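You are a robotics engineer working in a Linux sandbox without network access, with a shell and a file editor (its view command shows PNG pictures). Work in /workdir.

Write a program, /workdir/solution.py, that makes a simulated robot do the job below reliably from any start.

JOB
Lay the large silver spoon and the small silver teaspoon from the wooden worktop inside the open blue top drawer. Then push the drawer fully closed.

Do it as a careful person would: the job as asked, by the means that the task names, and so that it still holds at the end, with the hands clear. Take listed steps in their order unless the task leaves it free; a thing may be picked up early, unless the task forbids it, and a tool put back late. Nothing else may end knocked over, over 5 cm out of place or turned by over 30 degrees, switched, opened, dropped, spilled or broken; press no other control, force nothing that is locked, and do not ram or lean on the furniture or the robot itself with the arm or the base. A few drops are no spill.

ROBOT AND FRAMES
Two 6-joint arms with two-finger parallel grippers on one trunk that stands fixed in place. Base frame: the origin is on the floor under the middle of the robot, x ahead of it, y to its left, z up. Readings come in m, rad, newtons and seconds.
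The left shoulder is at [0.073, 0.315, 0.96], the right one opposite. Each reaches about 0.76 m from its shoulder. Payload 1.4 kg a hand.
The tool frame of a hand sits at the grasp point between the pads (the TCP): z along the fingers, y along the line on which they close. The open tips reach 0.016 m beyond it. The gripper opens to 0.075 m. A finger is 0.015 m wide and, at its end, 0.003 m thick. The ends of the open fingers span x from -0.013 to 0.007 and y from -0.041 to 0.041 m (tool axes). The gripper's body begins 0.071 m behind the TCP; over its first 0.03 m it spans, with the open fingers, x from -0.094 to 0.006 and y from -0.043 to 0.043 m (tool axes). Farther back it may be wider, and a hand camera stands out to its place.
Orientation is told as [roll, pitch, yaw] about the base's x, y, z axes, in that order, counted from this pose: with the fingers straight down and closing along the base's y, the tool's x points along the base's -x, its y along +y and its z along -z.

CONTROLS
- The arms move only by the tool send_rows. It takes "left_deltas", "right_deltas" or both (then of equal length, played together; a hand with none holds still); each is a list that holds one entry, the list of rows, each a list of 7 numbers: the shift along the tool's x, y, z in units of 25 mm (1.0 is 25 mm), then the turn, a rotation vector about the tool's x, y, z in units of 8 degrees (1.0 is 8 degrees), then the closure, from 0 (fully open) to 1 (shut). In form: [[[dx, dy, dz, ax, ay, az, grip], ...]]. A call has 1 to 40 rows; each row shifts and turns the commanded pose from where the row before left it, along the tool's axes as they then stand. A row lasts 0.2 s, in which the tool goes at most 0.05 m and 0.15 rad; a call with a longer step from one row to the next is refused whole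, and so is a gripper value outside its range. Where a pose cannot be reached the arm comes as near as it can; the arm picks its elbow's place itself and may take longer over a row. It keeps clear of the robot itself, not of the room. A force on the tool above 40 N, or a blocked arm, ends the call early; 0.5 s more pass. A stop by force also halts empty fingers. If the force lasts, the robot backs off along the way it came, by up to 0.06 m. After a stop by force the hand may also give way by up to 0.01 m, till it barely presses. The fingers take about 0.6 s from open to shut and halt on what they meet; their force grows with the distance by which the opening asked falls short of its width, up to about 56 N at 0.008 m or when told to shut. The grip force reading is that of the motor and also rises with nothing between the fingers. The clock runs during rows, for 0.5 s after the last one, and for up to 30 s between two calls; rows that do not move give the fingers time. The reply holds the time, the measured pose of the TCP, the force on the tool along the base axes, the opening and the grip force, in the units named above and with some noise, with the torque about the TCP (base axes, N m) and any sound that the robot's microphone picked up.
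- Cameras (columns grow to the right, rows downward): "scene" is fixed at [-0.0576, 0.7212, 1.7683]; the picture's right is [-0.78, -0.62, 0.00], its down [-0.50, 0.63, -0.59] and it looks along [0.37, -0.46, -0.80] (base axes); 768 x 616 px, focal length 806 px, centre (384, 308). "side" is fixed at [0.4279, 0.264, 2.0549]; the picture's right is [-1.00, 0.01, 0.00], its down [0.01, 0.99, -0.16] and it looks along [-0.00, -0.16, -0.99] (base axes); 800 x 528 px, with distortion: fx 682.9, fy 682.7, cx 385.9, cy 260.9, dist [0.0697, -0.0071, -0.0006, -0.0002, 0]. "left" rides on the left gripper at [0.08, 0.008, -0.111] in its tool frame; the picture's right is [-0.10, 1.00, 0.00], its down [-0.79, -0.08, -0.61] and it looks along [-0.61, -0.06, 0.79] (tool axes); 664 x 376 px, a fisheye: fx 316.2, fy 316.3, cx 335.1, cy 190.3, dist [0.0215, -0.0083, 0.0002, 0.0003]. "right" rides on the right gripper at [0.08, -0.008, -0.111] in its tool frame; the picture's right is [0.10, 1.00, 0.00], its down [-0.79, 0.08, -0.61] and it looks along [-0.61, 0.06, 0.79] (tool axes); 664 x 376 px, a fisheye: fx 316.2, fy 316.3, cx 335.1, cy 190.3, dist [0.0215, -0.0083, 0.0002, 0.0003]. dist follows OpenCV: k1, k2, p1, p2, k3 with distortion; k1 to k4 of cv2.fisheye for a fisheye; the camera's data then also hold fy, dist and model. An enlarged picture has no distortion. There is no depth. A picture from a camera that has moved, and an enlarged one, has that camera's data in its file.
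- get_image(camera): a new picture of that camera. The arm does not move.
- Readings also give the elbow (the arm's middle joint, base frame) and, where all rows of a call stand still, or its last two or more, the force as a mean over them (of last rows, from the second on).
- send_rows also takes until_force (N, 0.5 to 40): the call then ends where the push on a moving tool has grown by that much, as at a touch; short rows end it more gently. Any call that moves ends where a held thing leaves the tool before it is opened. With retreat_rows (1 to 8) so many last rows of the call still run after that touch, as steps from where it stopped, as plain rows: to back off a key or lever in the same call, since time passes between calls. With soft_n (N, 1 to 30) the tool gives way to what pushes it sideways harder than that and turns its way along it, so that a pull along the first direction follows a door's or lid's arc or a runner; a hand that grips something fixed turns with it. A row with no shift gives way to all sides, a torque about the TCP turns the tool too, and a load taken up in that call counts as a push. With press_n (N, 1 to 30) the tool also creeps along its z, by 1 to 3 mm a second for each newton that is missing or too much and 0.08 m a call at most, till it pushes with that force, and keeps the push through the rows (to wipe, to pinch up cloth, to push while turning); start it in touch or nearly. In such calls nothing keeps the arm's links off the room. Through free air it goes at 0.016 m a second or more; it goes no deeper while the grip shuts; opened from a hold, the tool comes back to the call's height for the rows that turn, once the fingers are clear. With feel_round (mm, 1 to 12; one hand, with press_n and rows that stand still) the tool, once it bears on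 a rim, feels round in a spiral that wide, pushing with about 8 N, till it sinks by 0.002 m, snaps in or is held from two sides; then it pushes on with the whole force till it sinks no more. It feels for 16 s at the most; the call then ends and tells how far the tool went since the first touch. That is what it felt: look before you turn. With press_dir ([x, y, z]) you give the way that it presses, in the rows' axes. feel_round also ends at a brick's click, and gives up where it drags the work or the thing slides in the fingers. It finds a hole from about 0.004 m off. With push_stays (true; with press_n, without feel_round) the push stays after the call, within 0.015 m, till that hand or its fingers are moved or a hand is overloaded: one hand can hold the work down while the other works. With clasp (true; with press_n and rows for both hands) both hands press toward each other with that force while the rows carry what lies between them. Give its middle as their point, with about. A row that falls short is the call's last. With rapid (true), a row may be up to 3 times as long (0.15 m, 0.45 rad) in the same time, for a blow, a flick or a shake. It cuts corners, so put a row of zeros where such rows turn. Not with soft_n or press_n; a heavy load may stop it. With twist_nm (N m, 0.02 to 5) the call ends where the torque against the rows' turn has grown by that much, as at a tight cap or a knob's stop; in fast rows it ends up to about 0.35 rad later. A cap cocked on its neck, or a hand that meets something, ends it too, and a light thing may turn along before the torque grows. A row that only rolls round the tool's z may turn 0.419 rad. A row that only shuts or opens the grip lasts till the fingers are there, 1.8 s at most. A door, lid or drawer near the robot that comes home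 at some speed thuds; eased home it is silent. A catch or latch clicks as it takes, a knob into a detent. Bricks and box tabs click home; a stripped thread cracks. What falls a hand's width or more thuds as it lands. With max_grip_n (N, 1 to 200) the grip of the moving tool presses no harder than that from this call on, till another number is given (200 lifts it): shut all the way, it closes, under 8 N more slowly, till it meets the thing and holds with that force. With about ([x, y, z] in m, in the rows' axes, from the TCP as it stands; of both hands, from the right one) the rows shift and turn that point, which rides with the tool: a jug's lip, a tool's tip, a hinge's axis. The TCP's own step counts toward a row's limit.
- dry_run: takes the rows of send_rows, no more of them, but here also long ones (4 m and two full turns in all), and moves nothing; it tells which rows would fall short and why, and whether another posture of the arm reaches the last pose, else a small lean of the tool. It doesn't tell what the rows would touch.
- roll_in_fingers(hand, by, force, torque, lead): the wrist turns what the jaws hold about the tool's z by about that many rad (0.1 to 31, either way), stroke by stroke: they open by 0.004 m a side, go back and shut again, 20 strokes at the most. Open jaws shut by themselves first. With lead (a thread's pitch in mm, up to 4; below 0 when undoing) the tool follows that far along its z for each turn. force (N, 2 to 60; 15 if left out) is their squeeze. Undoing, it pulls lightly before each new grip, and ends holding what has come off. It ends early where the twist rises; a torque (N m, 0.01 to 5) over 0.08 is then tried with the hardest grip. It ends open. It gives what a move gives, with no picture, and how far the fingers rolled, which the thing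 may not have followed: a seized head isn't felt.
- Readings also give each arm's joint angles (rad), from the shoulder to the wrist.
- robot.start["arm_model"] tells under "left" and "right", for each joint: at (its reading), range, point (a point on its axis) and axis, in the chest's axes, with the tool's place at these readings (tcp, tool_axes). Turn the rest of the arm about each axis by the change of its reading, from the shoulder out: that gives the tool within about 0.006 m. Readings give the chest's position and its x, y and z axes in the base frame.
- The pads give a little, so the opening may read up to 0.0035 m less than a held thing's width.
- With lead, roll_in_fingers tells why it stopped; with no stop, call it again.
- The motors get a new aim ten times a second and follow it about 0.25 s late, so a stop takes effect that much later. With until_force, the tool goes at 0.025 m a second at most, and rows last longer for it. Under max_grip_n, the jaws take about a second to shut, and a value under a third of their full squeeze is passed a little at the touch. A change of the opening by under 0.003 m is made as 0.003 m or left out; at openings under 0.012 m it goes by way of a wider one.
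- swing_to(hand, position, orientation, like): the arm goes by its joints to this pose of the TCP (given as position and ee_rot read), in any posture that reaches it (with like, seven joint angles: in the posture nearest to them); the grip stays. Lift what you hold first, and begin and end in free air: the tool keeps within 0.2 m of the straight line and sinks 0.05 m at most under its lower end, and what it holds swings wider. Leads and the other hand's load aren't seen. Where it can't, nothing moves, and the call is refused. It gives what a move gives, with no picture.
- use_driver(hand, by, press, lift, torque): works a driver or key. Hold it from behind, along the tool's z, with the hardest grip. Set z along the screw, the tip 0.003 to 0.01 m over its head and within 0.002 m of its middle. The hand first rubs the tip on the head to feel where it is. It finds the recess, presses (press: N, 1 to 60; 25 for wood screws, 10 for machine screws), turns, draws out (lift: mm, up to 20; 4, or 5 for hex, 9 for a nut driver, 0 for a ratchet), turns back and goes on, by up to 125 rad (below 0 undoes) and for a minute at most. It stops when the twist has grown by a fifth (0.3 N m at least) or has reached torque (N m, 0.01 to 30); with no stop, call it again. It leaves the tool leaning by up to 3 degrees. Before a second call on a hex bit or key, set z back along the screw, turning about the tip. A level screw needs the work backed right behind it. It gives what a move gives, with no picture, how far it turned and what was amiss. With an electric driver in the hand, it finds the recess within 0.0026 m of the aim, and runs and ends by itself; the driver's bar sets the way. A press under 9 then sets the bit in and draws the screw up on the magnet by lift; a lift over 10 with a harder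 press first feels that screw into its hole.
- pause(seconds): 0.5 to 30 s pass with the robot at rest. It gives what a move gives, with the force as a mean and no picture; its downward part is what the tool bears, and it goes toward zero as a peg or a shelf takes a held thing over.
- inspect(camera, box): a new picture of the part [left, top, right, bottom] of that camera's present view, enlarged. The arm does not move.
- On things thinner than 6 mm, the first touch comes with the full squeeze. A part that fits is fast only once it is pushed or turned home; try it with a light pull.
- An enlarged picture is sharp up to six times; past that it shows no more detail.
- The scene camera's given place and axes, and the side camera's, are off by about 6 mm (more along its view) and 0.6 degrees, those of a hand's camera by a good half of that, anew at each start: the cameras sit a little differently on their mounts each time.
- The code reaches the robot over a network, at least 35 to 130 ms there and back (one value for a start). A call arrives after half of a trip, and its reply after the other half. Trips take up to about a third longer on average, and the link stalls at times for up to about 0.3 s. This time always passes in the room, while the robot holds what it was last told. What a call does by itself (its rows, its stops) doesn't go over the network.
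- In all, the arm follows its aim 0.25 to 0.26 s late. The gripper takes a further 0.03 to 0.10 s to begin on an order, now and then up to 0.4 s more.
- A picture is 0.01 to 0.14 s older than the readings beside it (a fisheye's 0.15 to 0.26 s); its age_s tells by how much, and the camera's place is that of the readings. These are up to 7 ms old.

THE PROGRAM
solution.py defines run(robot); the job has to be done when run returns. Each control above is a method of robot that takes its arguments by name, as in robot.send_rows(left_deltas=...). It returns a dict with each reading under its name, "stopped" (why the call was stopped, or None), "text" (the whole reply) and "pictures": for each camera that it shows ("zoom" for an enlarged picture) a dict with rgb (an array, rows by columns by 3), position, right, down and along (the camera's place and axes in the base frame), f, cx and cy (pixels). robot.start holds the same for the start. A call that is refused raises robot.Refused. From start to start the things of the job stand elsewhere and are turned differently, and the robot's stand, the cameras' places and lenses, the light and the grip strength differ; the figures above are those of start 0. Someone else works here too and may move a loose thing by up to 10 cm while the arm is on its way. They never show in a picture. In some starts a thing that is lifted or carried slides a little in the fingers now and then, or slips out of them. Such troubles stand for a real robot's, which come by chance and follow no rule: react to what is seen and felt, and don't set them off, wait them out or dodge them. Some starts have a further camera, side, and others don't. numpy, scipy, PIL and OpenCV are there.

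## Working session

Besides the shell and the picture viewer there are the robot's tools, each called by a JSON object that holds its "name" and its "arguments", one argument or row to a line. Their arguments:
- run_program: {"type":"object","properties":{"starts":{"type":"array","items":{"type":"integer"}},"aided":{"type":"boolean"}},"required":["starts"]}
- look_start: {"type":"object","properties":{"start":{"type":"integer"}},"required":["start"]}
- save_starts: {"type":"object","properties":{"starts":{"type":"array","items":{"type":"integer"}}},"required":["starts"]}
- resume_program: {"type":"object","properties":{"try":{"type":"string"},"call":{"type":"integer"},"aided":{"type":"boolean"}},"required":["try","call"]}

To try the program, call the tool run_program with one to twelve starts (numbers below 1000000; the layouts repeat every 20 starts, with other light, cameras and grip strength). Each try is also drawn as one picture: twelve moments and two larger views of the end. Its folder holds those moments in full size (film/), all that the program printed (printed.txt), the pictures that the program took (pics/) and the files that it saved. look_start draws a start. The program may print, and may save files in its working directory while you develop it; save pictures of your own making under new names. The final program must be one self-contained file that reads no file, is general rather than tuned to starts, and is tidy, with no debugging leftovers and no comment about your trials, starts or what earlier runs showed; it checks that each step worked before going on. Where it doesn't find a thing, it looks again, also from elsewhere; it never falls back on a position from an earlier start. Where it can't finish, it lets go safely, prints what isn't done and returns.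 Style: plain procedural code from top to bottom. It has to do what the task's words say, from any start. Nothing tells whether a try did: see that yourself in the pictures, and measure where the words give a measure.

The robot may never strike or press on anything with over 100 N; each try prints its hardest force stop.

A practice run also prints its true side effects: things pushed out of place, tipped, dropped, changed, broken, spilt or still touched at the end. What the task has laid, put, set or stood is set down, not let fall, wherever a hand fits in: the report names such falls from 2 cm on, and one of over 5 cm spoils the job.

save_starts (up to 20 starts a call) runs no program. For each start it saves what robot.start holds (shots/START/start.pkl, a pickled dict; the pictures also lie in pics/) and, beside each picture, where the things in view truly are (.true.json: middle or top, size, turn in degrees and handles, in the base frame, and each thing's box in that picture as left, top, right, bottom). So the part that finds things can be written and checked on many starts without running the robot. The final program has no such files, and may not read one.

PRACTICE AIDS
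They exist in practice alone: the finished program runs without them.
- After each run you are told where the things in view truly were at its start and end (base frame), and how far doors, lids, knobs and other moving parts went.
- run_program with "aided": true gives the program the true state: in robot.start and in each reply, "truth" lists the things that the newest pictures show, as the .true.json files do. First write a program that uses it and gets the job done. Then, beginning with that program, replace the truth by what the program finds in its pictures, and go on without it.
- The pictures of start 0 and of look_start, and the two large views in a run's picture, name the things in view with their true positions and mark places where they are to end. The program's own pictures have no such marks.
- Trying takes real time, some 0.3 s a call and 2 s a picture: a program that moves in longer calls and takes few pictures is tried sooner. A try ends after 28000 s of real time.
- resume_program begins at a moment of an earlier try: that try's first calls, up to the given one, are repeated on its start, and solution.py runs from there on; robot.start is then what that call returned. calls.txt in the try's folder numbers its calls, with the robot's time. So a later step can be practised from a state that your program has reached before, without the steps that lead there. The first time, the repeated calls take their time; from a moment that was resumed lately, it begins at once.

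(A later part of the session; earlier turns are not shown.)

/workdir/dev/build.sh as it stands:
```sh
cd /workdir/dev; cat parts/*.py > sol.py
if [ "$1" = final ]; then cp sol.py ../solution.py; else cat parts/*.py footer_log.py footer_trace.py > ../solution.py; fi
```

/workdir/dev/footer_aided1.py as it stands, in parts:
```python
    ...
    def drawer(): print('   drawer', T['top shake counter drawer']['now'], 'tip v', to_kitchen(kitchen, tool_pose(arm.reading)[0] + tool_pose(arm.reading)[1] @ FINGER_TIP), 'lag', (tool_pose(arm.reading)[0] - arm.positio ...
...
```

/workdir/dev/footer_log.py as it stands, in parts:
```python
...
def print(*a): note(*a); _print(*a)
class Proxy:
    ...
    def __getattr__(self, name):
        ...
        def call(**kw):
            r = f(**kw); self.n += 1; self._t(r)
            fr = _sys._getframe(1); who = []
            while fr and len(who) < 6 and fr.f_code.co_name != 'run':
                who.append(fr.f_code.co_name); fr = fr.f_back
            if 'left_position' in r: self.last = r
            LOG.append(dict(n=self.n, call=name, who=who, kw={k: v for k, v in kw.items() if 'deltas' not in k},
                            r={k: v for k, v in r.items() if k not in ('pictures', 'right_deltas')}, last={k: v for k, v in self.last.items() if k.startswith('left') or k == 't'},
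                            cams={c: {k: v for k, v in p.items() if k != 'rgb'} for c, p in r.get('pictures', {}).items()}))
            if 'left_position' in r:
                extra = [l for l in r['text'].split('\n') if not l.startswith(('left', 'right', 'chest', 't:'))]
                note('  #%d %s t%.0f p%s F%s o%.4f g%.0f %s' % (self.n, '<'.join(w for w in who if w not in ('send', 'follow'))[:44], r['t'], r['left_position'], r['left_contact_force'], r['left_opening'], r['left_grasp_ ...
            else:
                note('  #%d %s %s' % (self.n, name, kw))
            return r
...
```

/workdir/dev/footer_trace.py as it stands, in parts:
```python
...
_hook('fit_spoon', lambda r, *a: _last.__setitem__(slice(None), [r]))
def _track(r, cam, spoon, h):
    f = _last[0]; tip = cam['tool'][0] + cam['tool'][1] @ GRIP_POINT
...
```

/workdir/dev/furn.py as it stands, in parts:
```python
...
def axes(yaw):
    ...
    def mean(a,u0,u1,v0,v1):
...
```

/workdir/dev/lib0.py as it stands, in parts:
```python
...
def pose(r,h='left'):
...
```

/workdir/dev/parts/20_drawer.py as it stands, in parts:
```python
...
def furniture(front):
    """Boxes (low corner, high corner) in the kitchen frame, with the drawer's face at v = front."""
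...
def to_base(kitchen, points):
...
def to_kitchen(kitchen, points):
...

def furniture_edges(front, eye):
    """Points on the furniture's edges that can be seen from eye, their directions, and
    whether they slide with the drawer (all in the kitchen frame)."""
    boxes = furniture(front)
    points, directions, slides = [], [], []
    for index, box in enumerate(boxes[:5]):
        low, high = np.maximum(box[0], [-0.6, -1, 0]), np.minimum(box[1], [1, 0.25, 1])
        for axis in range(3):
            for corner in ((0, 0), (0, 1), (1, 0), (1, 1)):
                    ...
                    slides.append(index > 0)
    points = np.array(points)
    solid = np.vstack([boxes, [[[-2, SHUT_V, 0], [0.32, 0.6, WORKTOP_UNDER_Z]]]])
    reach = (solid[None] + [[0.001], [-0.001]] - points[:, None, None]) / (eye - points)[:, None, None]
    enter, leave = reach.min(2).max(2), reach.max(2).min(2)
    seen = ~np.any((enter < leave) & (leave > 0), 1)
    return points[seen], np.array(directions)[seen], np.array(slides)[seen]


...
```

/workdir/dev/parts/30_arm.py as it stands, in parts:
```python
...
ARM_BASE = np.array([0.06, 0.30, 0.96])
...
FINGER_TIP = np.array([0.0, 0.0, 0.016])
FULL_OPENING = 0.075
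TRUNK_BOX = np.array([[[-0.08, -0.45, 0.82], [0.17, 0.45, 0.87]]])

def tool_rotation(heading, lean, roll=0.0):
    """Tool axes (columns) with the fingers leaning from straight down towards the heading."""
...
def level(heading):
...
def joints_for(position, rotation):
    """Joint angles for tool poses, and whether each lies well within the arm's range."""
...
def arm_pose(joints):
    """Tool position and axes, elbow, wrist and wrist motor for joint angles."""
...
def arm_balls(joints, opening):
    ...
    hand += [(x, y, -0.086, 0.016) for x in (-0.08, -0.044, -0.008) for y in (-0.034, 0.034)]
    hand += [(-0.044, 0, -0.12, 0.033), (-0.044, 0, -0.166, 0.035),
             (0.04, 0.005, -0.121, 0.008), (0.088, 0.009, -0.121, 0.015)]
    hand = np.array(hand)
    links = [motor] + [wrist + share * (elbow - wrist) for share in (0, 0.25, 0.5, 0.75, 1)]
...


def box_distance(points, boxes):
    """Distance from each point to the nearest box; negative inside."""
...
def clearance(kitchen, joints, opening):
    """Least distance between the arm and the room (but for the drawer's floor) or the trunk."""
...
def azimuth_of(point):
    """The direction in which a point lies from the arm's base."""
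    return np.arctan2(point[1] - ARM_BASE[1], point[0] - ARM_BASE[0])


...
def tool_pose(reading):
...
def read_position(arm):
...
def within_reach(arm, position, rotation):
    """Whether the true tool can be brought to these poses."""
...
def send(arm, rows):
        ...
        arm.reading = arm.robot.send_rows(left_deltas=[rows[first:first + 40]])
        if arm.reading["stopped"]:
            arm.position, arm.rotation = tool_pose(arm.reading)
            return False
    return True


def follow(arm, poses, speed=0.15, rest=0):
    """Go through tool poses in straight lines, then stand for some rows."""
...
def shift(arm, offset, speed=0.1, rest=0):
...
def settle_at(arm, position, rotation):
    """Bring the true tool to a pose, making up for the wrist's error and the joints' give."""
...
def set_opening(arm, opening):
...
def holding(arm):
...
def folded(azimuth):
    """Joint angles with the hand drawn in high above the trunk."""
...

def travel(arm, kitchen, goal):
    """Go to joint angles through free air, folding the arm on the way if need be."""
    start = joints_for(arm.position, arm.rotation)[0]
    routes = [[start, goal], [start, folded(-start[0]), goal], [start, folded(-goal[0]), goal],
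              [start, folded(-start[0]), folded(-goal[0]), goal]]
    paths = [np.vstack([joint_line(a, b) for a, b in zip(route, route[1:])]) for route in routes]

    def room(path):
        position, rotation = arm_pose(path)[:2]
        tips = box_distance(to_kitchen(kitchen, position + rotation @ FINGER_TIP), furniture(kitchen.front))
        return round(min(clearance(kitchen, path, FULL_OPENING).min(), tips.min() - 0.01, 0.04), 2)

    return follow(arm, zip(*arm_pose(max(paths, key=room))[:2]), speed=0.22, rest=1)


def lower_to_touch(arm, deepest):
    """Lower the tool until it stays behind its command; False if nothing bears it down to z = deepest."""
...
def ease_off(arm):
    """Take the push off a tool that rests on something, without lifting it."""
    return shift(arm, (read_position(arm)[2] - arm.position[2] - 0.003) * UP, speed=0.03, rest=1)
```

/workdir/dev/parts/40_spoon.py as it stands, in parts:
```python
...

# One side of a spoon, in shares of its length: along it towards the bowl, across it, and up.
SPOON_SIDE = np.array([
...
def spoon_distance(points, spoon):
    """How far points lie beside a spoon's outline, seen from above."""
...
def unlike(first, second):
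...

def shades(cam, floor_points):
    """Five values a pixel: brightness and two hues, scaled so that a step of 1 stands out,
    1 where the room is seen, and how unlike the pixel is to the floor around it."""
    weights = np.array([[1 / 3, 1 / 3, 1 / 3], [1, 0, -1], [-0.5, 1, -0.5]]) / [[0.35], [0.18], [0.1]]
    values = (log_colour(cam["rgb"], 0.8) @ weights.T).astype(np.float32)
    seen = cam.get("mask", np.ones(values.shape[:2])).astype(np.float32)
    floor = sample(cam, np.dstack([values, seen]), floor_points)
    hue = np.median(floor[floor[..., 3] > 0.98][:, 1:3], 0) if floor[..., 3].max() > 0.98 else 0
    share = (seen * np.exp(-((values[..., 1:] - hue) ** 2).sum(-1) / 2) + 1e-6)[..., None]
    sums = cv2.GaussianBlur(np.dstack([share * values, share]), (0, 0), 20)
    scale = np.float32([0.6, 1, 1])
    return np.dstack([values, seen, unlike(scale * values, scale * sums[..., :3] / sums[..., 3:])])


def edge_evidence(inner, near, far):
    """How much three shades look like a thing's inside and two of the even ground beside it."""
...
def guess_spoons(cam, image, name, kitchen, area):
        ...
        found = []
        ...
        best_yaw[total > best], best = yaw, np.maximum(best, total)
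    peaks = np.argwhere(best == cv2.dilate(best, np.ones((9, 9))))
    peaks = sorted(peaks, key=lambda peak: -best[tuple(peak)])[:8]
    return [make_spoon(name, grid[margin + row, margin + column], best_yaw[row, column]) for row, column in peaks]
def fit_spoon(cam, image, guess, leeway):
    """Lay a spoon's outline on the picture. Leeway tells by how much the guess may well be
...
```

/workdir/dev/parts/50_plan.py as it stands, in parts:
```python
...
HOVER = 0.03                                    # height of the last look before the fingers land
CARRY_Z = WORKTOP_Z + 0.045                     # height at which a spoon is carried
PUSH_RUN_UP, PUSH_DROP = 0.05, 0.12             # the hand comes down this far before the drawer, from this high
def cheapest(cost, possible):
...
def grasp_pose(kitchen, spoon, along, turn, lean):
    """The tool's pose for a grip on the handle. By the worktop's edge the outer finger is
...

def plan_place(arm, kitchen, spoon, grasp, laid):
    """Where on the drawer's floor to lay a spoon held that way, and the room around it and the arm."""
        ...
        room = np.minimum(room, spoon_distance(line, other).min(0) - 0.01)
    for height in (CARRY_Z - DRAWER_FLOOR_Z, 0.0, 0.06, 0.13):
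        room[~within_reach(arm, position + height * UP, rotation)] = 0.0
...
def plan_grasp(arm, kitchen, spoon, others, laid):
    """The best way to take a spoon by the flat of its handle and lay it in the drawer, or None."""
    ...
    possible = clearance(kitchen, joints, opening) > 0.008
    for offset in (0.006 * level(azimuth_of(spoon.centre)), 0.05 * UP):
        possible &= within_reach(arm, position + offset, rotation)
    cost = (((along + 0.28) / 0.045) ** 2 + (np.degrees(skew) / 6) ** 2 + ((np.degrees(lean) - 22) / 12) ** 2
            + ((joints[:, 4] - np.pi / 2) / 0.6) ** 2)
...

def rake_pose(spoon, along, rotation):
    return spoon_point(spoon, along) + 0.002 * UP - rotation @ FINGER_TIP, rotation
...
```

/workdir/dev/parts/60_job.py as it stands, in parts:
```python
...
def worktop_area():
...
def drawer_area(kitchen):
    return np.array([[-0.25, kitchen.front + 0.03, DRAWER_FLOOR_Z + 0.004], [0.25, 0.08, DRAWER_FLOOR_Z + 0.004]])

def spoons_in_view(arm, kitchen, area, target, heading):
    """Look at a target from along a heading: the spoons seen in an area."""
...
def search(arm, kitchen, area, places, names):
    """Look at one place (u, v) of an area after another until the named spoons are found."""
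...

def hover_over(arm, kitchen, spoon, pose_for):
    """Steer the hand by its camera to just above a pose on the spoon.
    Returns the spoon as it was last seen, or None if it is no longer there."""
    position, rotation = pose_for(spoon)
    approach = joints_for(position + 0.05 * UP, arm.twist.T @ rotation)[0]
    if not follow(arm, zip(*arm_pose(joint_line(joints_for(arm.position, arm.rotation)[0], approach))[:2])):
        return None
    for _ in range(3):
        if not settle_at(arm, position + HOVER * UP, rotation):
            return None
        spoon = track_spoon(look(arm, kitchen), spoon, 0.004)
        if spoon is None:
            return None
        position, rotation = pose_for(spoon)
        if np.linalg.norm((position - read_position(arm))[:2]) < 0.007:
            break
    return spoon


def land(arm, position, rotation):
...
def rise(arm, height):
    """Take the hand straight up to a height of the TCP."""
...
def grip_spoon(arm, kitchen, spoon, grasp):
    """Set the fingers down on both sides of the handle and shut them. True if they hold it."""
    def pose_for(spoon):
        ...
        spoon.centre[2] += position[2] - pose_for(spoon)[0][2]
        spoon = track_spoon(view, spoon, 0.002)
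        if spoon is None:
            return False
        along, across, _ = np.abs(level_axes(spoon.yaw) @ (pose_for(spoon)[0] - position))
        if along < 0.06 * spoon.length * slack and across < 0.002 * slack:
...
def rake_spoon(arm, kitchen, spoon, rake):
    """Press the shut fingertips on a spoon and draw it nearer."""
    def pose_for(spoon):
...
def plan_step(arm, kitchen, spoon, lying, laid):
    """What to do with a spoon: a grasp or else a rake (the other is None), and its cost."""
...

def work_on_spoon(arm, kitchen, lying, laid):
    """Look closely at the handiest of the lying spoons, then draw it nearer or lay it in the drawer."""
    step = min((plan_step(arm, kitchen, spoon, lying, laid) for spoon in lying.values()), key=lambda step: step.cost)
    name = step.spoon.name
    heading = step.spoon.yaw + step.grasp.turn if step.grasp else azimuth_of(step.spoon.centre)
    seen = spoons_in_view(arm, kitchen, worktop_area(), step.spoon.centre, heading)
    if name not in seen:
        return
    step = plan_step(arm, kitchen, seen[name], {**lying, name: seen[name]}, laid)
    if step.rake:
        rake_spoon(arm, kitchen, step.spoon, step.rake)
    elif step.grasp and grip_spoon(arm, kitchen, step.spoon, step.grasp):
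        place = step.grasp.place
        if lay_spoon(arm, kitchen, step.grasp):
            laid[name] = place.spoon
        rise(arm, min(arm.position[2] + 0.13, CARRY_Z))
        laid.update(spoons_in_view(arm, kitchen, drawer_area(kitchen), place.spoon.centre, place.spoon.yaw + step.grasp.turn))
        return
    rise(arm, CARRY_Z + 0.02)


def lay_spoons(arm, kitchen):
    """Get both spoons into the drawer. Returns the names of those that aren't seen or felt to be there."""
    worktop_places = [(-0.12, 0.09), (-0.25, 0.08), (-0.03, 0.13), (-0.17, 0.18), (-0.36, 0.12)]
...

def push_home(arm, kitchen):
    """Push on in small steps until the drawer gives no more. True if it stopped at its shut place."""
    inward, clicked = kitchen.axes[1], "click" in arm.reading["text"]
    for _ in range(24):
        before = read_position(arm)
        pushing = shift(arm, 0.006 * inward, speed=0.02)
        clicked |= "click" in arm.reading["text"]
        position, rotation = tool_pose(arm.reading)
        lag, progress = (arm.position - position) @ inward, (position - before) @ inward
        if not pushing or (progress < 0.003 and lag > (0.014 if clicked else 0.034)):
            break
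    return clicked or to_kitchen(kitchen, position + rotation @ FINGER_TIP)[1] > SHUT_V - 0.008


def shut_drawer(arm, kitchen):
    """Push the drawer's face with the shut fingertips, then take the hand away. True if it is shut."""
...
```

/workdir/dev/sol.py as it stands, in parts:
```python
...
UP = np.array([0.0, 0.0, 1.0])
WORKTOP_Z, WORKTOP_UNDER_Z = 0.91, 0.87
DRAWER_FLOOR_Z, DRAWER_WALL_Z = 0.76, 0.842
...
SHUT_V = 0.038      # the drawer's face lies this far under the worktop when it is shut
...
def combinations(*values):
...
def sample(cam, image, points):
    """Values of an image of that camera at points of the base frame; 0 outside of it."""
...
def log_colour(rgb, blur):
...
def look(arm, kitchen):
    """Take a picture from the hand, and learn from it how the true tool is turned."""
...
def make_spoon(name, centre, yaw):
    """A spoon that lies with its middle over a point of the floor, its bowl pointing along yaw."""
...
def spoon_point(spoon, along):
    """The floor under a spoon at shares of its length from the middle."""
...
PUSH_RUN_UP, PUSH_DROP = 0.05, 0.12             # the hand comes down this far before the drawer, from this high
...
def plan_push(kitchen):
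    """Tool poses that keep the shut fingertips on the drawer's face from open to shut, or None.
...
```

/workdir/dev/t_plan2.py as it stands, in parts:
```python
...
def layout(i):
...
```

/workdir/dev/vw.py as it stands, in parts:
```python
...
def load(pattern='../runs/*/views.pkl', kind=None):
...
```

```bash
cd /workdir/dev; python3 - <<'E'
import re
def sub(path, old, new):
    s=open(path).read(); assert s.count(old)==1,(path,old,s.count(old)); open(path,'w').write(s.replace(old,new))
# sight test
sub('parts/20_drawer.py','''def furniture_edges(front, eye):''','''def in_sight(points, eye, front):
    """Whether no furniture stands between points and an eye (all in the kitchen frame)."""
    boxes = np.vstack([furniture(front), [[[-2, SHUT_V, 0], [0.32, 0.6, WORKTOP_UNDER_Z]]]])
    points = points[..., None, None, :]
    reach = (boxes + [[0.001], [-0.001]] - points) / (eye - points)
    enter, leave = reach.min(-2).max(-1), reach.max(-2).min(-1)
    return ~np.any((enter < leave) & (leave > 0), -1)


def furniture_edges(front, eye):''')
sub('parts/20_drawer.py','''    boxes = furniture(front)
    points, directions, slides = [], [], []
    for index, box in enumerate(boxes[:5]):''','''    points, directions, slides = [], [], []
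    for index, box in enumerate(furniture(front)[:5]):''')
sub('parts/20_drawer.py','''    points = np.array(points)
    solid = np.vstack([boxes, [[[-2, SHUT_V, 0], [0.32, 0.6, WORKTOP_UNDER_Z]]]])
    reach = (solid[None] + [[0.001], [-0.001]] - points[:, None, None]) / (eye - points)[:, None, None]
    enter, leave = reach.min(2).max(2), reach.max(2).min(2)
    seen = ~np.any((enter < leave) & (leave > 0), 1)
    return points[seen], np.array(directions)[seen], np.array(slides)[seen]''','''    seen = in_sight(np.array(points), eye, front)
    return np.array(points)[seen], np.array(directions)[seen], np.array(slides)[seen]''')
# send
sub('parts/30_arm.py','''        if arm.reading["stopped"]:
''','''        if arm.reading["stopped"] or "out of reach" in arm.reading["text"]:
''')
sub('parts/30_arm.py','''    return shift(arm, (read_position(arm)[2] - arm.position[2] - 0.003) * UP, speed=0.03, rest=1)''',
'''    push = read_position(arm)[2] - arm.position[2]
    return shift(arm, np.clip(push - 0.003, 0.0, 0.03) * UP, speed=0.03, rest=1)''')
E
python3 - <<'E'
import pickle
L=pickle.load(open('/workdir/runs/013_start214/log.pkl','rb'))
for l in L:
    if l['r'].get('stopped'): print(l['n'], l['who'], l['r']['stopped'], l['r']['left_opening'], l['r']['left_position']); print(l['r']['text'][:600])
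L=pickle.load(open('/workdir/runs/013_start211/log.pkl','rb'))
for l in L[205:231]:
    if 'left_position' in l['r']: print(l['n'], l['who'][2:4], l['r']['stopped'], l['r']['left_position'], l['r']['left_contact_force'])
print(L[206]['r']['text'][:900])
E
```

```text
56 ['send', 'follow', 'lay_spoon', 'g', 'work_on_spoon', 'lay_spoons'] stopped in row 11 (left hand): the held thing left the tool; the commanded pose is now the measured one 0.0 [0.4269, 0.3963, 0.9723]
t: 102.3
left_position: [0.4269, 0.3963, 0.9723]
left_ee_rot: [0.05, -0.356, -0.038]
left_contact_force: [-0.1, 0.4, 1.2]
left_moment: [-0.01, 0.0, 0.0]
left_opening: 0.0
left_grasp_force: 43.2
left_joint angles: [-0.248, 0.241, 0.0, 1.587, 0.96, 1.52, -0.269]
left_elbow: [0.1399, 0.3199, 1.2161]
right_position: [0.3974, -0.3009, 0.8842]
right_ee_rot: [0.005, -0.002, 0.0]
right_contact_force: [-0.4, 0.4, -0.3]
right_moment: [-0.03, -0.03, 0.0]
right_opening: 0.075
right_grasp_force: 0.0
right_joint angles: [-0.003, 0.468, 0.0, 1.63, 1.042, 1.566, -0.003]
right_elbow: [0.1992, -0.3012, 1.196]
l
206 ['shift', 'rise'] None [0.5736, 0.1952, 0.963] [-0.3, 0.6, -1.9]
207 ['lay_spoon', 'g'] None [0.6174, 0.1223, 0.976] [-2.9, 0.5, -0.1]
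208 ['shift', 'lower_to_touch'] None [0.6161, 0.1223, 0.9509] [9.1, -0.5, 0.8]
209 ['shift', 'lower_to_touch'] None [0.6157, 0.1221, 0.9421] [10.4, -1.6, 1.0]
210 ['shift', 'lower_to_touch'] None [0.6158, 0.1216, 0.9342] [12.6, -1.3, 1.5]
211 ['shift', 'lower_to_touch'] None [0.617, 0.1212, 0.9288] [8.1, -0.1, 1.3]
212 ['shift', 'lower_to_touch'] None [0.6202, 0.1191, 0.9288] [5.2, -0.9, 1.9]
213 ['shift', 'ease_off'] None [0.6153, 0.1198, 0.9789] [-3.2, 1.8, -1.0]
214 ['set_opening', 'lay_spoon'] None [0.6164, 0.1199, 0.9798] [-1.1, 1.3, 0.8]
215 ['shift', 'rise'] None [0.6159, 0.1198, 0.9803] [1.9, -0.1, 0.7]
216 ['set_opening', 'spoons_in_view'] None [0.6142, 0.1197, 0.9757] [2.6, 0.0, 0.7]
217 ['travel', 'spoons_in_view'] None [0.5556, 0.2202, 0.9308] [13.7, -1.7, 4.0]
219 ['set_opening', 'shut_drawer'] None [0.5569, 0.2222, 0.9308] [3.0, -0.3, 0.5]
220 ['travel', 'shut_drawer'] None [0.4042, 0.0372, 0.9425] [0.7, 0.5, 1.6]
221 ['shut_drawer'] None [0.4108, 0.0338, 0.8471] [-3.5, -2.7, 8.8]
222 ['shut_drawer'] stopped in row 26 (left hand): the force on the tool passed its limit at 45 N (the readings are from after the stop); the commanded pose is now the measured one [0.5394, 0.171, 0.8432] [-2.3, -1.3, 1.3]
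223 ['shift', 'push_home'] None [0.5398, 0.1706, 0.843] [-7.1, -2.1, 1.4]
224 ['shift', 'push_home'] None [0.5404, 0.1711, 0.8426] [-12.6, -4.0, 3.8]
225 ['shift', 'push_home'] None [0.5407, 0.1715, 0.8425] [-16.1, -4.2, 3.6]
226 ['shift', 'push_home'] None [0.5414, 0.1724, 0.8424] [-20.3, -4.0, 5.7]
227 ['shift', 'push_home'] None [0.5418, 0.1729, 0.8422] [-24.3, -4.9, 6.8]
228 ['shift', 'push_home'] None [0.542, 0.1731, 0.842] [-30.5, -5.6, 8.3]
229 ['shift', 'push_home'] None [0.5421, 0.1737, 0.8421] [-33.7, -6.1, 8.8]
230 ['shut_drawer'] stopped in row 2 (left hand): the force on the tool passed its limit at 60 N (the readings are from after the stop); the commanded pose is now the measured one [0.5399, 0.171, 0.8425] [-6.2, 2.0, 2.0]
231 ['travel'] None [0.2898, 0.2433, 1.0719] [-0.8, -1.1, -2.0]
t: 350.9
left_position: [0.6174, 0.1223, 0.976]
left_ee_rot: [-0.089, -0.799, -0.932]
left_contact_force: [-2.9, 0.5, -0.1]
left_moment: [-0.02, -0.04, 0.04]
left_opening: 0.0065
left_grasp_force: 51.1
left_joint angles: [0.188, 1.087, 0.0, 0.309, 1.154, 0.99, -0.6]
left_elbow: [0.3092, 0.2527, 1.083]
left hand out of reach, approached as far as the arm can: row 6 (row 6: the arm can't take that pose from this posture; short by 0.018 m and 0.07 rad)
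right_position: [0.398, -0.2991, 0.8844]
right_ee_rot: [-0.007, -0.005, 0.011]
right_contact_force: [0.3, -1.0, -0.1]
right_moment: [0.01, 0.0, 0.01]
right_opening: 0.075
right_grasp_force: 0.0
right_joint angles: [0.007, 0.466, 0.0, 1.63, 1.04, 1.578, -0.005]
right_elbow: [0.199, -0.2989, 1.196]
left joints allow a turn about the tool's z of: [1.396, 0.0]
chest position: [-0.0001, -0.0001, 0.96]
chest axes: [[1.0, 0.0, 0.0], [0.0, 1.0, 0.0],
```

```bash
cd /workdir/dev; cat > ed.py <<'E'
def sub(path, old, new):
    path='/workdir/dev/parts/'+path
    s=open(path).read(); assert s.count(old)==1,(path,old[:60],s.count(old)); open(path,'w').write(s.replace(old,new))
def func(path, name, new):
    """replace a whole top-level function"""
    import re
    path='/workdir/dev/parts/'+path
    s=open(path).read()
    m=re.search(r'^def %s\(.*?(?=^\S|\Z)'%name, s, re.S|re.M)
    i=m.start(); j=re.search(r'^\S', s[s.index('\n',i):], re.M)
    j=len(s) if j is None else s.index('\n',i)+j.start()
    body=s[i:j]; tail=body[len(body.rstrip('\n')):]
    open(path,'w').write(s[:i]+(new.strip('\n')+tail if new else '')+s[j:])
E
python3 - <<'E'
from ed import *
# ---- spoon finding
func('40_spoon.py','shades','''
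def shades(cam, floor_points):
    """Five values a pixel: brightness and two hues, scaled so that a step of 1 stands out,
    1 where the room is seen, and how unlike the pixel is to the floor around it."""
    steps = WOOD_STEPS if floor_points[0, 2] > DRAWER_WALL_Z else PLAIN_STEPS
    weights = np.array([[1 / 3, 1 / 3, 1 / 3], [1, 0, -1], [-0.5, 1, -0.5]]) / np.vstack(steps)
    values = (log_colour(cam["rgb"], 0.8) @ weights.T).astype(np.float32)
    seen = cam["mask"].astype(np.float32)
    floor = sample(cam, np.dstack([values, seen]), floor_points)
    hue = np.median(floor[floor[..., 3] > 0.98][:, 1:3], 0) if floor[..., 3].max() > 0.98 else 0
    share = (seen * np.exp(-((values[..., 1:] - hue) ** 2).sum(-1) / 2) + 1e-6)[..., None]
    sums = cv2.GaussianBlur(np.dstack([share * values, share]), (0, 0), 20)
    scale = np.float32([0.6, 1, 1])
    return np.dstack([values, seen, unlike(scale * values, scale * sums[..., :3] / sums[..., 3:])])
''')
sub('40_spoon.py','''# One side of a spoon,''','''# Steps in log brightness and in two hues that stand out on the worktop and on the drawer's floor.
WOOD_STEPS, PLAIN_STEPS = (0.35, 0.18, 0.1), (0.14, 0.08, 0.06)

# One side of a spoon,''')
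sub('40_spoon.py','''    peaks = np.argwhere(best == cv2.dilate(best, np.ones((9, 9))))
''','''    eye = to_kitchen(kitchen, cam["position"])
    peaks = [peak for peak in np.argwhere(best == cv2.dilate(best, np.ones((9, 9))))
             if in_sight(area[0] + cell * np.array([peak[1], peak[0], 0]), eye, kitchen.front)]
''')
func('40_spoon.py','track_spoon','''
def track_spoon(cam, kitchen, spoon, height_leeway):
    """The spoon fitted anew to a close picture of the worktop. Its score tells how clearly it shows."""
    u, v, z = to_kitchen(kitchen, spoon.centre)
    floor = np.transpose(combinations(u + np.linspace(-0.06, 0.06, 15), max(v, 0.055) + np.linspace(-0.05, 0.05, 15), [z]))
    fit = fit_spoon(cam, shades(cam, to_base(kitchen, floor)), spoon, [0.006, 0.008, height_leeway, 0.05])
    fit.score = np.median([fit.end, fit.stem, fit.bowl])
    return fit
''')
# ---- planning
sub('50_plan.py','''    for offset in (0.006 * level(azimuth_of(spoon.centre)), 0.05 * UP):
        possible &= within_reach(arm, position + offset, rotation)
    cost = (((along + 0.28)''','''    possible &= camera_clearance(position, rotation, [spoon, *others]) > 0.006
    for offset in (0.006 * level(azimuth_of(spoon.centre)), 0.05 * UP):
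        possible &= within_reach(arm, position + offset, rotation)
    cost = (((along + 0.28)''')
sub('50_plan.py','''def plan_place(arm,''','''def camera_clearance(position, rotation, spoons):
    """Least distance between the hand's camera, which hangs low when the hand leans, and lying spoons."""
    centre = position + rotation @ CAMERA_BALL[:3]
    return np.min([np.hypot(spoon_distance(centre, spoon), centre[..., 2] - spoon.centre[2] - 0.08 * spoon.length)
                   for spoon in spoons], 0) - CAMERA_BALL[3]


def plan_place(arm,''')
sub('30_arm.py','''    hand += [(-0.044, 0, -0.12, 0.033), (-0.044, 0, -0.166, 0.035),
             (0.04, 0.005, -0.121, 0.008), (0.088, 0.009, -0.121, 0.015)]
''','''    hand += [(-0.044, 0, -0.12, 0.033), (-0.044, 0, -0.166, 0.035), (0.04, 0.005, -0.121, 0.008), CAMERA_BALL]
''')
sub('30_arm.py','''FULL_OPENING = 0.075
''','''CAMERA_BALL = np.array([0.088, 0.009, -0.121, 0.015])
FULL_OPENING = 0.075
''')
sub('50_plan.py','''def rake_pose(spoon''','''def plan_carry(arm, kitchen, spoon, grasp, position, rotation):
    """Poses that take a lifted spoon to a place above a pose. A spoon from beside the drawer
    first goes along the worktop, so that it is never over the open floor."""
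    above = np.append(position[:2], arm.position[2])
    stops = [joints_for(arm.position, arm.rotation)[0], joints_for(above, arm.twist.T @ rotation)[0]]
    u, v, _ = to_kitchen(kitchen, spoon.centre)
    if u < -0.18:
        u, turn = combinations(np.arange(u, -0.16, 0.01), np.radians(np.arange(-60, 61, 10)))
        centre = to_base(kitchen, np.stack([u, np.full_like(u, min(v, 0.03)), np.full_like(u, above[2])], -1))
        held_at = centre + grasp.along * spoon.length * level(kitchen.yaw + turn - grasp.turn)
        joints, possible = joints_for(held_at, arm.twist.T @ tool_rotation(kitchen.yaw + turn, grasp.lean))
        best = cheapest(((joints - np.mean(stops, 0)) ** 2).sum(-1) - 20 * u, possible)
        if best is not None:
            stops.insert(1, joints[best])
    return joint_path(stops)


def rake_pose(spoon''')
func('30_arm.py','joint_line','''
def joint_steps(stops):
    """Small steps of the joint angles from the first of some postures through the others."""
    return np.vstack([np.linspace(start, end, int(np.abs(end - start).max() / 0.07) + 2)[1:]
                      for start, end in zip(stops, stops[1:])])


def joint_path(stops):
    """The tool's poses along those steps."""
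    return list(zip(*arm_pose(joint_steps(stops))[:2]))
''')
func('30_arm.py','travel','''
def travel(arm, kitchen, goal):
    """Go to joint angles through free air, folding the arm on the way if need be."""
    start = joints_for(arm.position, arm.rotation)[0]
    routes = [[start, goal], [start, folded(-start[0]), goal], [start, folded(-goal[0]), goal],
              [start, folded(-start[0]), folded(-goal[0]), goal]]

    def room(route):
        steps = joint_steps(route)
        position, rotation = arm_pose(steps)[:2]
        tips = box_distance(to_kitchen(kitchen, position + rotation @ FINGER_TIP), furniture(kitchen.front))
        return round(min(clearance(kitchen, steps, FULL_OPENING).min(), tips.min() - 0.01, 0.04), 2)

    return follow(arm, joint_path(max(routes, key=room)), speed=0.22, rest=1)
''')
# ---- job
func('60_job.py','hover_over','''
def hover_over(arm, kitchen, spoon, pose_for):
    """Steer the hand by its camera to just above a pose on the spoon.
    Returns the spoon as it was last seen, or None if it is no longer there."""
    position, rotation = pose_for(spoon)
    approach = joints_for(position + 0.05 * UP, arm.twist.T @ rotation)[0]
    if not follow(arm, joint_path([joints_for(arm.position, arm.rotation)[0], approach])):
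        return None
    for _ in range(3):
        if not settle_at(arm, position + HOVER * UP, rotation):
            return None
        spoon = track_spoon(look(arm, kitchen), kitchen, spoon, 0.004)
        if spoon.score < 0.25:
            return None
        position, rotation = pose_for(spoon)
        if np.linalg.norm((position - read_position(arm))[:2]) < 0.007:
            break
    return spoon
''')
sub('60_job.py','''        spoon = track_spoon(view, spoon, 0.002)
        if spoon is None:
            return False
''','''        fit = track_spoon(view, kitchen, spoon, 0.002)
        if fit.score < 0.08:
            return False
        if fit.score > 0.3:
            spoon = fit
''')
func('60_job.py','lay_spoon','''
def set_down(arm, kitchen, spoon, grasp, position, rotation):
    """Lift the held spoon, carry it low to a pose and lower it. True if it comes to rest there."""
    return (rise(arm, CARRY_Z)
            and follow(arm, plan_carry(arm, kitchen, spoon, grasp, position, rotation), speed=0.1)
            and follow(arm, [(position + 0.05 * UP, arm.twist.T @ rotation)], speed=0.1)
            and lower_to_touch(arm, position[2] - 0.03)
            and read_position(arm)[2] < position[2] + 0.025)


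def lay_spoon(arm, kitchen, spoon, grasp):
    """Set the held spoon down in the drawer or, if the way is barred, back where it lay.
    True if it stayed in the fingers until it lay on the drawer's floor."""
    taken_at = read_position(arm), arm.twist @ arm.rotation
    laid = set_down(arm, kitchen, spoon, grasp, grasp.place.position, grasp.place.rotation) and holding(arm)
    if not laid and holding(arm):
        set_down(arm, kitchen, spoon, grasp, *taken_at)
    ease_off(arm)
    set_opening(arm, grasp.opening)
    return laid
''')
sub('50_plan.py','CARRY_Z = WORKTOP_Z + 0.045                     # height at which a spoon is carried','CARRY_Z = WORKTOP_Z + 0.065                     # height of the TCP while a spoon is carried')
sub('50_plan.py','''    for height in (CARRY_Z - DRAWER_FLOOR_Z, 0.0, 0.06, 0.13):''','''    for height in (0.2, 0.0, 0.06, 0.13):''')
func('60_job.py','work_on_spoon','''
def work_on_spoon(arm, kitchen, lying, laid):
    """Look closely at the handiest of the lying spoons, then draw it nearer or lay it in the drawer."""
    step = min((plan_step(arm, kitchen, spoon, lying, laid) for spoon in lying.values()), key=lambda step: step.cost)
    name = step.spoon.name
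    heading = step.spoon.yaw + step.grasp.turn if step.grasp else azimuth_of(step.spoon.centre)
    seen = spoons_in_view(arm, kitchen, worktop_area(), step.spoon.centre, heading)
    if name not in seen:
        return
    step = plan_step(arm, kitchen, seen[name], {**lying, name: seen[name]}, laid)
    if step.rake:
        rake_spoon(arm, kitchen, step.spoon, step.rake)
    elif step.grasp and grip_spoon(arm, kitchen, step.spoon, step.grasp):
        place = step.grasp.place.spoon
        if lay_spoon(arm, kitchen, step.spoon, step.grasp):
            laid[name] = place
        rise(arm, min(arm.position[2] + 0.13, CARRY_Z))
        seen = spoons_in_view(arm, kitchen, drawer_area(kitchen), place.centre, place.yaw + step.grasp.turn)
        if name in seen:
            laid[name] = seen[name]
        return
    rise(arm, CARRY_Z)
''')
sub('60_job.py','[0.25, 0.08, DRAWER','[0.25, 0.035, DRAWER')
func('60_job.py','push_home','''
def push_home(arm, kitchen):
    """Push on in small steps until the drawer gives no more. True if it stopped at its shut place."""
    inward, clicked = kitchen.axes[1], "click" in arm.reading["text"]
    for _ in range(24):
        before = read_position(arm)
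        pushing = shift(arm, 0.006 * inward, speed=0.02)
        clicked |= "click" in arm.reading["text"]
        position, rotation = tool_pose(arm.reading)
        lag, progress = (arm.position - position) @ inward, (position - before) @ inward
        if not pushing or (progress < 0.003 and lag > (0.014 if clicked else 0.034)):
            break
    gap = SHUT_V - to_kitchen(kitchen, position + rotation @ FINGER_TIP)[1]
    return abs(gap) < (0.025 if clicked else 0.008)
''')
E
sed -i 's/def _track(r, cam, spoon, h):/def _track(r, cam, kitchen, spoon, h):/; s/note(.TRACK., .LOST. if r is None else .ok., _sp(f)/note("TRACK", "hover" if h > 0.003 else "touch", _sp(f)/' footer_trace.py
sed -i "s/startswith(('left', 'right', 'chest', 't:'))/startswith(('left_', 'left joints', 'right', 'chest', 't:'))/" footer_log.py
sh build.sh; python3 t_plan2.py
```

```text
 0 | spo r0.53 a-0.27 t186 l44 c6 room49 | tea r0.50 a-0.27 t183 l30 c1 room38
 1 | spo r0.54 a-0.27 t186 l46 c6 room49 | tea r0.52 a-0.27 t0 l20 c0 room40
 2 | spo r0.49 a-0.27 t180 l28 c0 room40 | tea r0.52 a-0.27 t180 l42 c3 room32
 3 | spo r0.58 a-0.23 t183 l46 c6 room46 | tea r0.62 a-0.27 t3 l40 c3 room41
 4 | spo r0.53 a-0.27 t12 l40 c8 room43 | tea r0.50 a-0.27 t183 l30 c1 room42
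 5 | spo r0.49 a-0.27 t183 l30 c1 room42 | tea r0.52 a-0.27 t180 l34 c5 room22
 6 | spo r0.50 a-0.27 t180 l30 c1 room44 | tea r0.50 a-0.27 t0 l22 c0 room41
 7 | spo r0.57 a-0.27 t189 l46 c7 room42 | tea r0.50 a-0.27 t183 l30 c1 room46
 8 | spo r0.48 a-0.27 t180 l28 c1 room44 | tea r0.48 a-0.27 t0 l20 c0 room44
 9 | spo r0.65 a-0.27 t3 l40 c3 room32 | tea r0.69 rake a0.33 l40 c10 [-0.16 -0.04] a-0.27 t180 l38 c3 room27
10 | spo r0.61 a-0.37 t12 l46 c13 room42 | tea r0.47 a-0.27 t3 l28 c1 room44
11 | spo r0.62 a-0.32 t6 l36 c16 room8 | tea r0.61 rake a0.33 l32 c6 [-0.14  0.04] a-0.27 t180 l46 c9 room18
12 | spo r0.71 rake a0.33 l40 c13 [-0.16 -0.02] a-0.27 t180 l42 c3 room44 | tea r0.57 a-0.27 t183 l42 c5 room25
13 | spo r0.58 a-0.27 t3 l42 c4 room41 | tea r0.61 rake a0.33 l34 c6 [-0.12 -0.02] a-0.27 t183 l42 c4 room45
14 | spo r0.38 a-0.27 t180 l20 c0 room44 | tea r0.43 a-0.27 t0 l20 c0 room40
15 | spo r0.60 a-0.27 t0 l40 c3 room33 | tea r0.59 a-0.27 t189 l46 c7 room32
16 | spo r0.59 rake a0.33 l30 c5 [-0.14  0.04] a-0.27 t183 l36 c2 room47 | tea r0.42 a-0.27 t0 l26 c1 room37
17 | spo r0.73 rake a-0.38 l48 c36 [-0.02  0.06] NOGRASP | tea r0.59 rake a0.33 l32 c8 [-0.14  0.06] a-0.27 t180 l40 c3 room32
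18 | spo r0.52 a-0.27 t0 l20 c0 room44 | tea r0.50 a-0.27 t183 l30 c1 room42
19 | spo r0.60 rake a0.33 l30 c6 [-0.14  0.04] a-0.27 t183 l30 c1 room42 | tea r0.55 a-0.27 t180 l46 c5 room30
```

```bash
cd /workdir/dev; python3 - <<'E'
from ed import *
sub('50_plan.py','''    for height in (0.2, 0.0, 0.06, 0.13):
        room[~within_reach(arm, position + height * UP, rotation)] = 0.0
        left = room > 0.005
        joints = joints_for(position[left] + height * UP, rotation[left])[0]
        room[left] = np.minimum(room[left], clearance(kitchen, joints, grasp.opening))
''','''    for way_point in (*np.linspace(carry_end(position), position + 0.05 * UP, 4), position):
        room[~within_reach(arm, way_point, rotation)] = 0.0
        left = room > 0.005
        joints = joints_for(way_point[left], rotation[left])[0]
        room[left] = np.minimum(room[left], clearance(kitchen, joints, grasp.opening))
''')
sub('50_plan.py','''def plan_place(arm,''','''def carry_end(position):
    """Where the way down to a position begins: a little nearer, as the arm reaches less far high up."""
    return position - 0.045 * level(azimuth_of(position)) + (CARRY_Z - position[..., 2:]) * UP


def plan_place(arm,''')
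sub('50_plan.py','''    above = np.append(position[:2], arm.position[2])
    stops = [joints_for(arm.position, arm.rotation)[0], joints_for(above, arm.twist.T @ rotation)[0]]
''','''    stops = [joints_for(arm.position, arm.rotation)[0], joints_for(carry_end(position), arm.twist.T @ rotation)[0]]
''')
sub('50_plan.py','np.full_like(u, above[2])','np.full_like(u, CARRY_Z)')
sub('30_arm.py','np.arctan2(point[1] - ARM_BASE[1], point[0] - ARM_BASE[0])','np.arctan2(point[..., 1] - ARM_BASE[1], point[..., 0] - ARM_BASE[0])')
E
sh build.sh; python3 t_plan2.py
cat > t_carry.py <<'E'
from t_plan2 import *
rng=np.random.default_rng(0)
arm=SimpleNamespace(twist=np.eye(3)); rows=[]
for i in range(20):
    K,S=layout(i)
    for n,s0 in S.items():
      for k in range(5):
        c=to_kitchen(K,s0.centre)
        if k: 
            a=rng.uniform(2,4.3); c=c+0.1*np.array([np.cos(a),np.sin(a),0]); c[1]=np.clip(c[1],0.01,0.18)
        s=make_spoon(n,to_base(K,c),s0.yaw)
        g=plan_grasp(arm,K,s,[],[])
        if g is None: continue
        p,R=grasp_pose(K,s,g.along,g.turn,g.lean); arm.position=np.array([p[0],p[1],CARRY_Z]); arm.rotation=R
        if not joints_for(arm.position,R)[1]: print('lift unreachable',i,n,c)
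        path=plan_carry(arm,K,s,g,g.place.position,g.place.rotation)
        loc=np.array([R.T@(spoon_point(s,a)-p) for a in (0.05,0.33,0.5,-0.5)])
        P=np.array([to_kitchen(K,q+loc@r.T) for q,r in path])
        off=P[:,0,1]<0.0
        over=P[...,1]>-0.01
        rows.append((i,n[:3],c[0],c[1],P[off,0,0].min(),P[...,2][over].min() if over.any() else 1,P[...,2].max(),P[...,1].max()-c[1]))
for key in (4,5): 
    for r in sorted(rows,key=lambda r:r[key])[:6]: print(r[:2],np.round(r[2:],3).tolist())
    print()
for key in (6,7): 
    for r in sorted(rows,key=lambda r:-r[key])[:3]: print(r[:2],np.round(r[2:],3).tolist())
E
python3 t_carry.py
```

```text
 0 | spo r0.53 a-0.27 t186 l44 c6 room49 | tea r0.50 a-0.27 t183 l30 c1 room38
 1 | spo r0.54 a-0.27 t186 l46 c6 room49 | tea r0.52 a-0.27 t0 l20 c0 room40
 2 | spo r0.49 a-0.27 t180 l28 c0 room54 | tea r0.52 a-0.27 t180 l34 c1 room38
 3 | spo r0.58 a-0.23 t183 l46 c6 room46 | tea r0.62 a-0.27 t3 l40 c3 room41
 4 | spo r0.53 a-0.27 t12 l40 c8 room43 | tea r0.50 a-0.27 t183 l30 c1 room42
 5 | spo r0.49 a-0.27 t183 l30 c1 room47 | tea r0.52 a-0.27 t180 l34 c1 room40
 6 | spo r0.50 a-0.27 t180 l30 c1 room44 | tea r0.50 a-0.27 t0 l22 c0 room40
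 7 | spo r0.57 a-0.27 t189 l46 c7 room42 | tea r0.50 a-0.27 t183 l30 c1 room46
 8 | spo r0.48 a-0.27 t180 l28 c1 room44 | tea r0.48 a-0.27 t0 l20 c0 room40
 9 | spo r0.65 a-0.27 t3 l40 c3 room41 | tea r0.69 rake a0.33 l40 c10 [-0.16 -0.04] a-0.27 t180 l38 c2 room47
10 | spo r0.61 a-0.37 t12 l46 c13 room42 | tea r0.47 a-0.27 t3 l28 c1 room44
11 | spo r0.62 a-0.27 t0 l40 c3 room33 | tea r0.61 rake a0.33 l32 c6 [-0.14  0.04] a-0.27 t180 l36 c3 room28
12 | spo r0.71 rake a0.33 l40 c13 [-0.16 -0.02] a-0.27 t180 l42 c3 room54 | tea r0.57 a-0.27 t183 l42 c4 room32
13 | spo r0.58 a-0.27 t3 l42 c4 room41 | tea r0.61 rake a0.33 l34 c6 [-0.12 -0.02] a-0.27 t183 l42 c4 room45
14 | spo r0.38 a-0.27 t180 l20 c0 room44 | tea r0.43 a-0.27 t0 l20 c0 room40
15 | spo r0.60 a-0.27 t3 l36 c2 room47 | tea r0.59 a-0.27 t189 l46 c7 room36
16 | spo r0.59 rake a0.33 l30 c5 [-0.14  0.04] a-0.27 t183 l36 c2 room47 | tea r0.42 a-0.27 t0 l20 c0 room40
17 | spo r0.73 rake a-0.38 l48 c36 [-0.02  0.06] NOGRASP | tea r0.59 rake a0.33 l32 c8 [-0.14  0.06] a-0.27 t177 l36 c2 room56
18 | spo r0.52 a-0.27 t0 l20 c0 room44 | tea r0.50 a-0.27 t183 l30 c1 room42
19 | spo r0.60 rake a0.33 l30 c6 [-0.14  0.04] a-0.27 t183 l30 c1 room47 | tea r0.55 a-0.27 t183 l40 c3 room42
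(17, 'tea') [-0.236, 0.01, -0.223, 0.952, 0.959, 0.068]
(12, 'tea') [-0.239, 0.011, -0.221, 0.957, 0.959, 0.026]
(5, 'spo') [-0.306, 0.051, -0.213, 0.958, 0.96, 0.011]
(5, 'spo') [-0.305, 0.045, -0.212, 0.958, 0.96, 0.012]
(17, 'tea') [-0.264, 0.032, -0.212, 0.955, 0.959, 0.069]
(5, 'spo') [-0.301, 0.103, -0.21, 0.958, 0.958, 0.0]

(11, 'spo') [-0.268, 0.18, -0.115, 0.946, 0.958, -0.027]
(11, 'spo') [-0.204, 0.132, -0.112, 0.951, 0.959, -0.015]
(17, 'tea') [-0.236, 0.01, -0.223, 0.952, 0.959, 0.068]
(15, 'spo') [-0.254, 0.102, -0.123, 0.952, 0.958, -0.006]
(15, 'spo') [-0.259, 0.083, -0.132, 0.953, 0.958, -0.001]
(10, 'tea') [-0.243, 0.01, -0.133, 0.953, 0.958, 0.026]

(10, 'spo') [-0.093, 0.126, -0.015, 0.961, 0.972, 0.0]
(16, 'tea') [-0.381, 0.028, -0.124, 0.956, 0.968, 0.083]
(7, 'spo') [-0.138, 0.106, -0.11, 0.961, 0.968, -0.011]
(16, 'tea') [-0.381, 0.028, -0.124, 0.956, 0.968, 0.083]
(16, 'tea') [-0.357, 0.01, -0.141, 0.957, 0.965, 0.078]
(16, 'tea') [-0.38, 0.061, -0.123, 0.956, 0.966, 0.074]
```

```bash
cd /workdir/dev; python3 - <<'E'
from ed import *
func('60_job.py','search','''
def search(arm, kitchen, area, places, names):
    """Look at one place (u, v) of an area after another until the named spoons show clearly."""
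    found = {}
    for place in places:
        target = to_base(kitchen, [*place, area[0, 2]])
        for name, spoon in spoons_in_view(arm, kitchen, area, target, azimuth_of(target)).items():
            if name in names and (name not in found or spoon.score > found[name].score):
                found[name] = spoon
        if all(name in found and found[name].score > 0.46 for name in names):
            break
    return found
''')
func('60_job.py','shut_drawer','''
def shut_drawer(arm, kitchen):
    """Push the drawer's face with the shut fingertips, then take the hand away. True if it is shut."""
    poses = plan_push(kitchen)
    if poses is None:
        return False
    inward = kitchen.axes[1]
    position, rotation = poses[0]
    run_up = [(position - PUSH_RUN_UP * inward + height * UP, rotation) for height in (PUSH_DROP, 0.0)]
    set_opening(arm, 0.0)
    if not travel(arm, kitchen, joints_for(*run_up[0])[0]):
        return False
    shut = False
    if follow(arm, run_up[1:], speed=0.1):
        follow(arm, poses[:-1] + [(poses[-1][0] - 0.025 * inward, poses[-1][1])], speed=0.06)
        shut = push_home(arm, kitchen)
        way_back = [pose for pose in poses[::-1] if (pose[0] - read_position(arm)) @ inward < -0.01]
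        follow(arm, way_back + run_up[1:], speed=0.12)
    follow(arm, run_up[:1], speed=0.12)
    return shut
''')
E
sh build.sh
```

```text
(no output)
```

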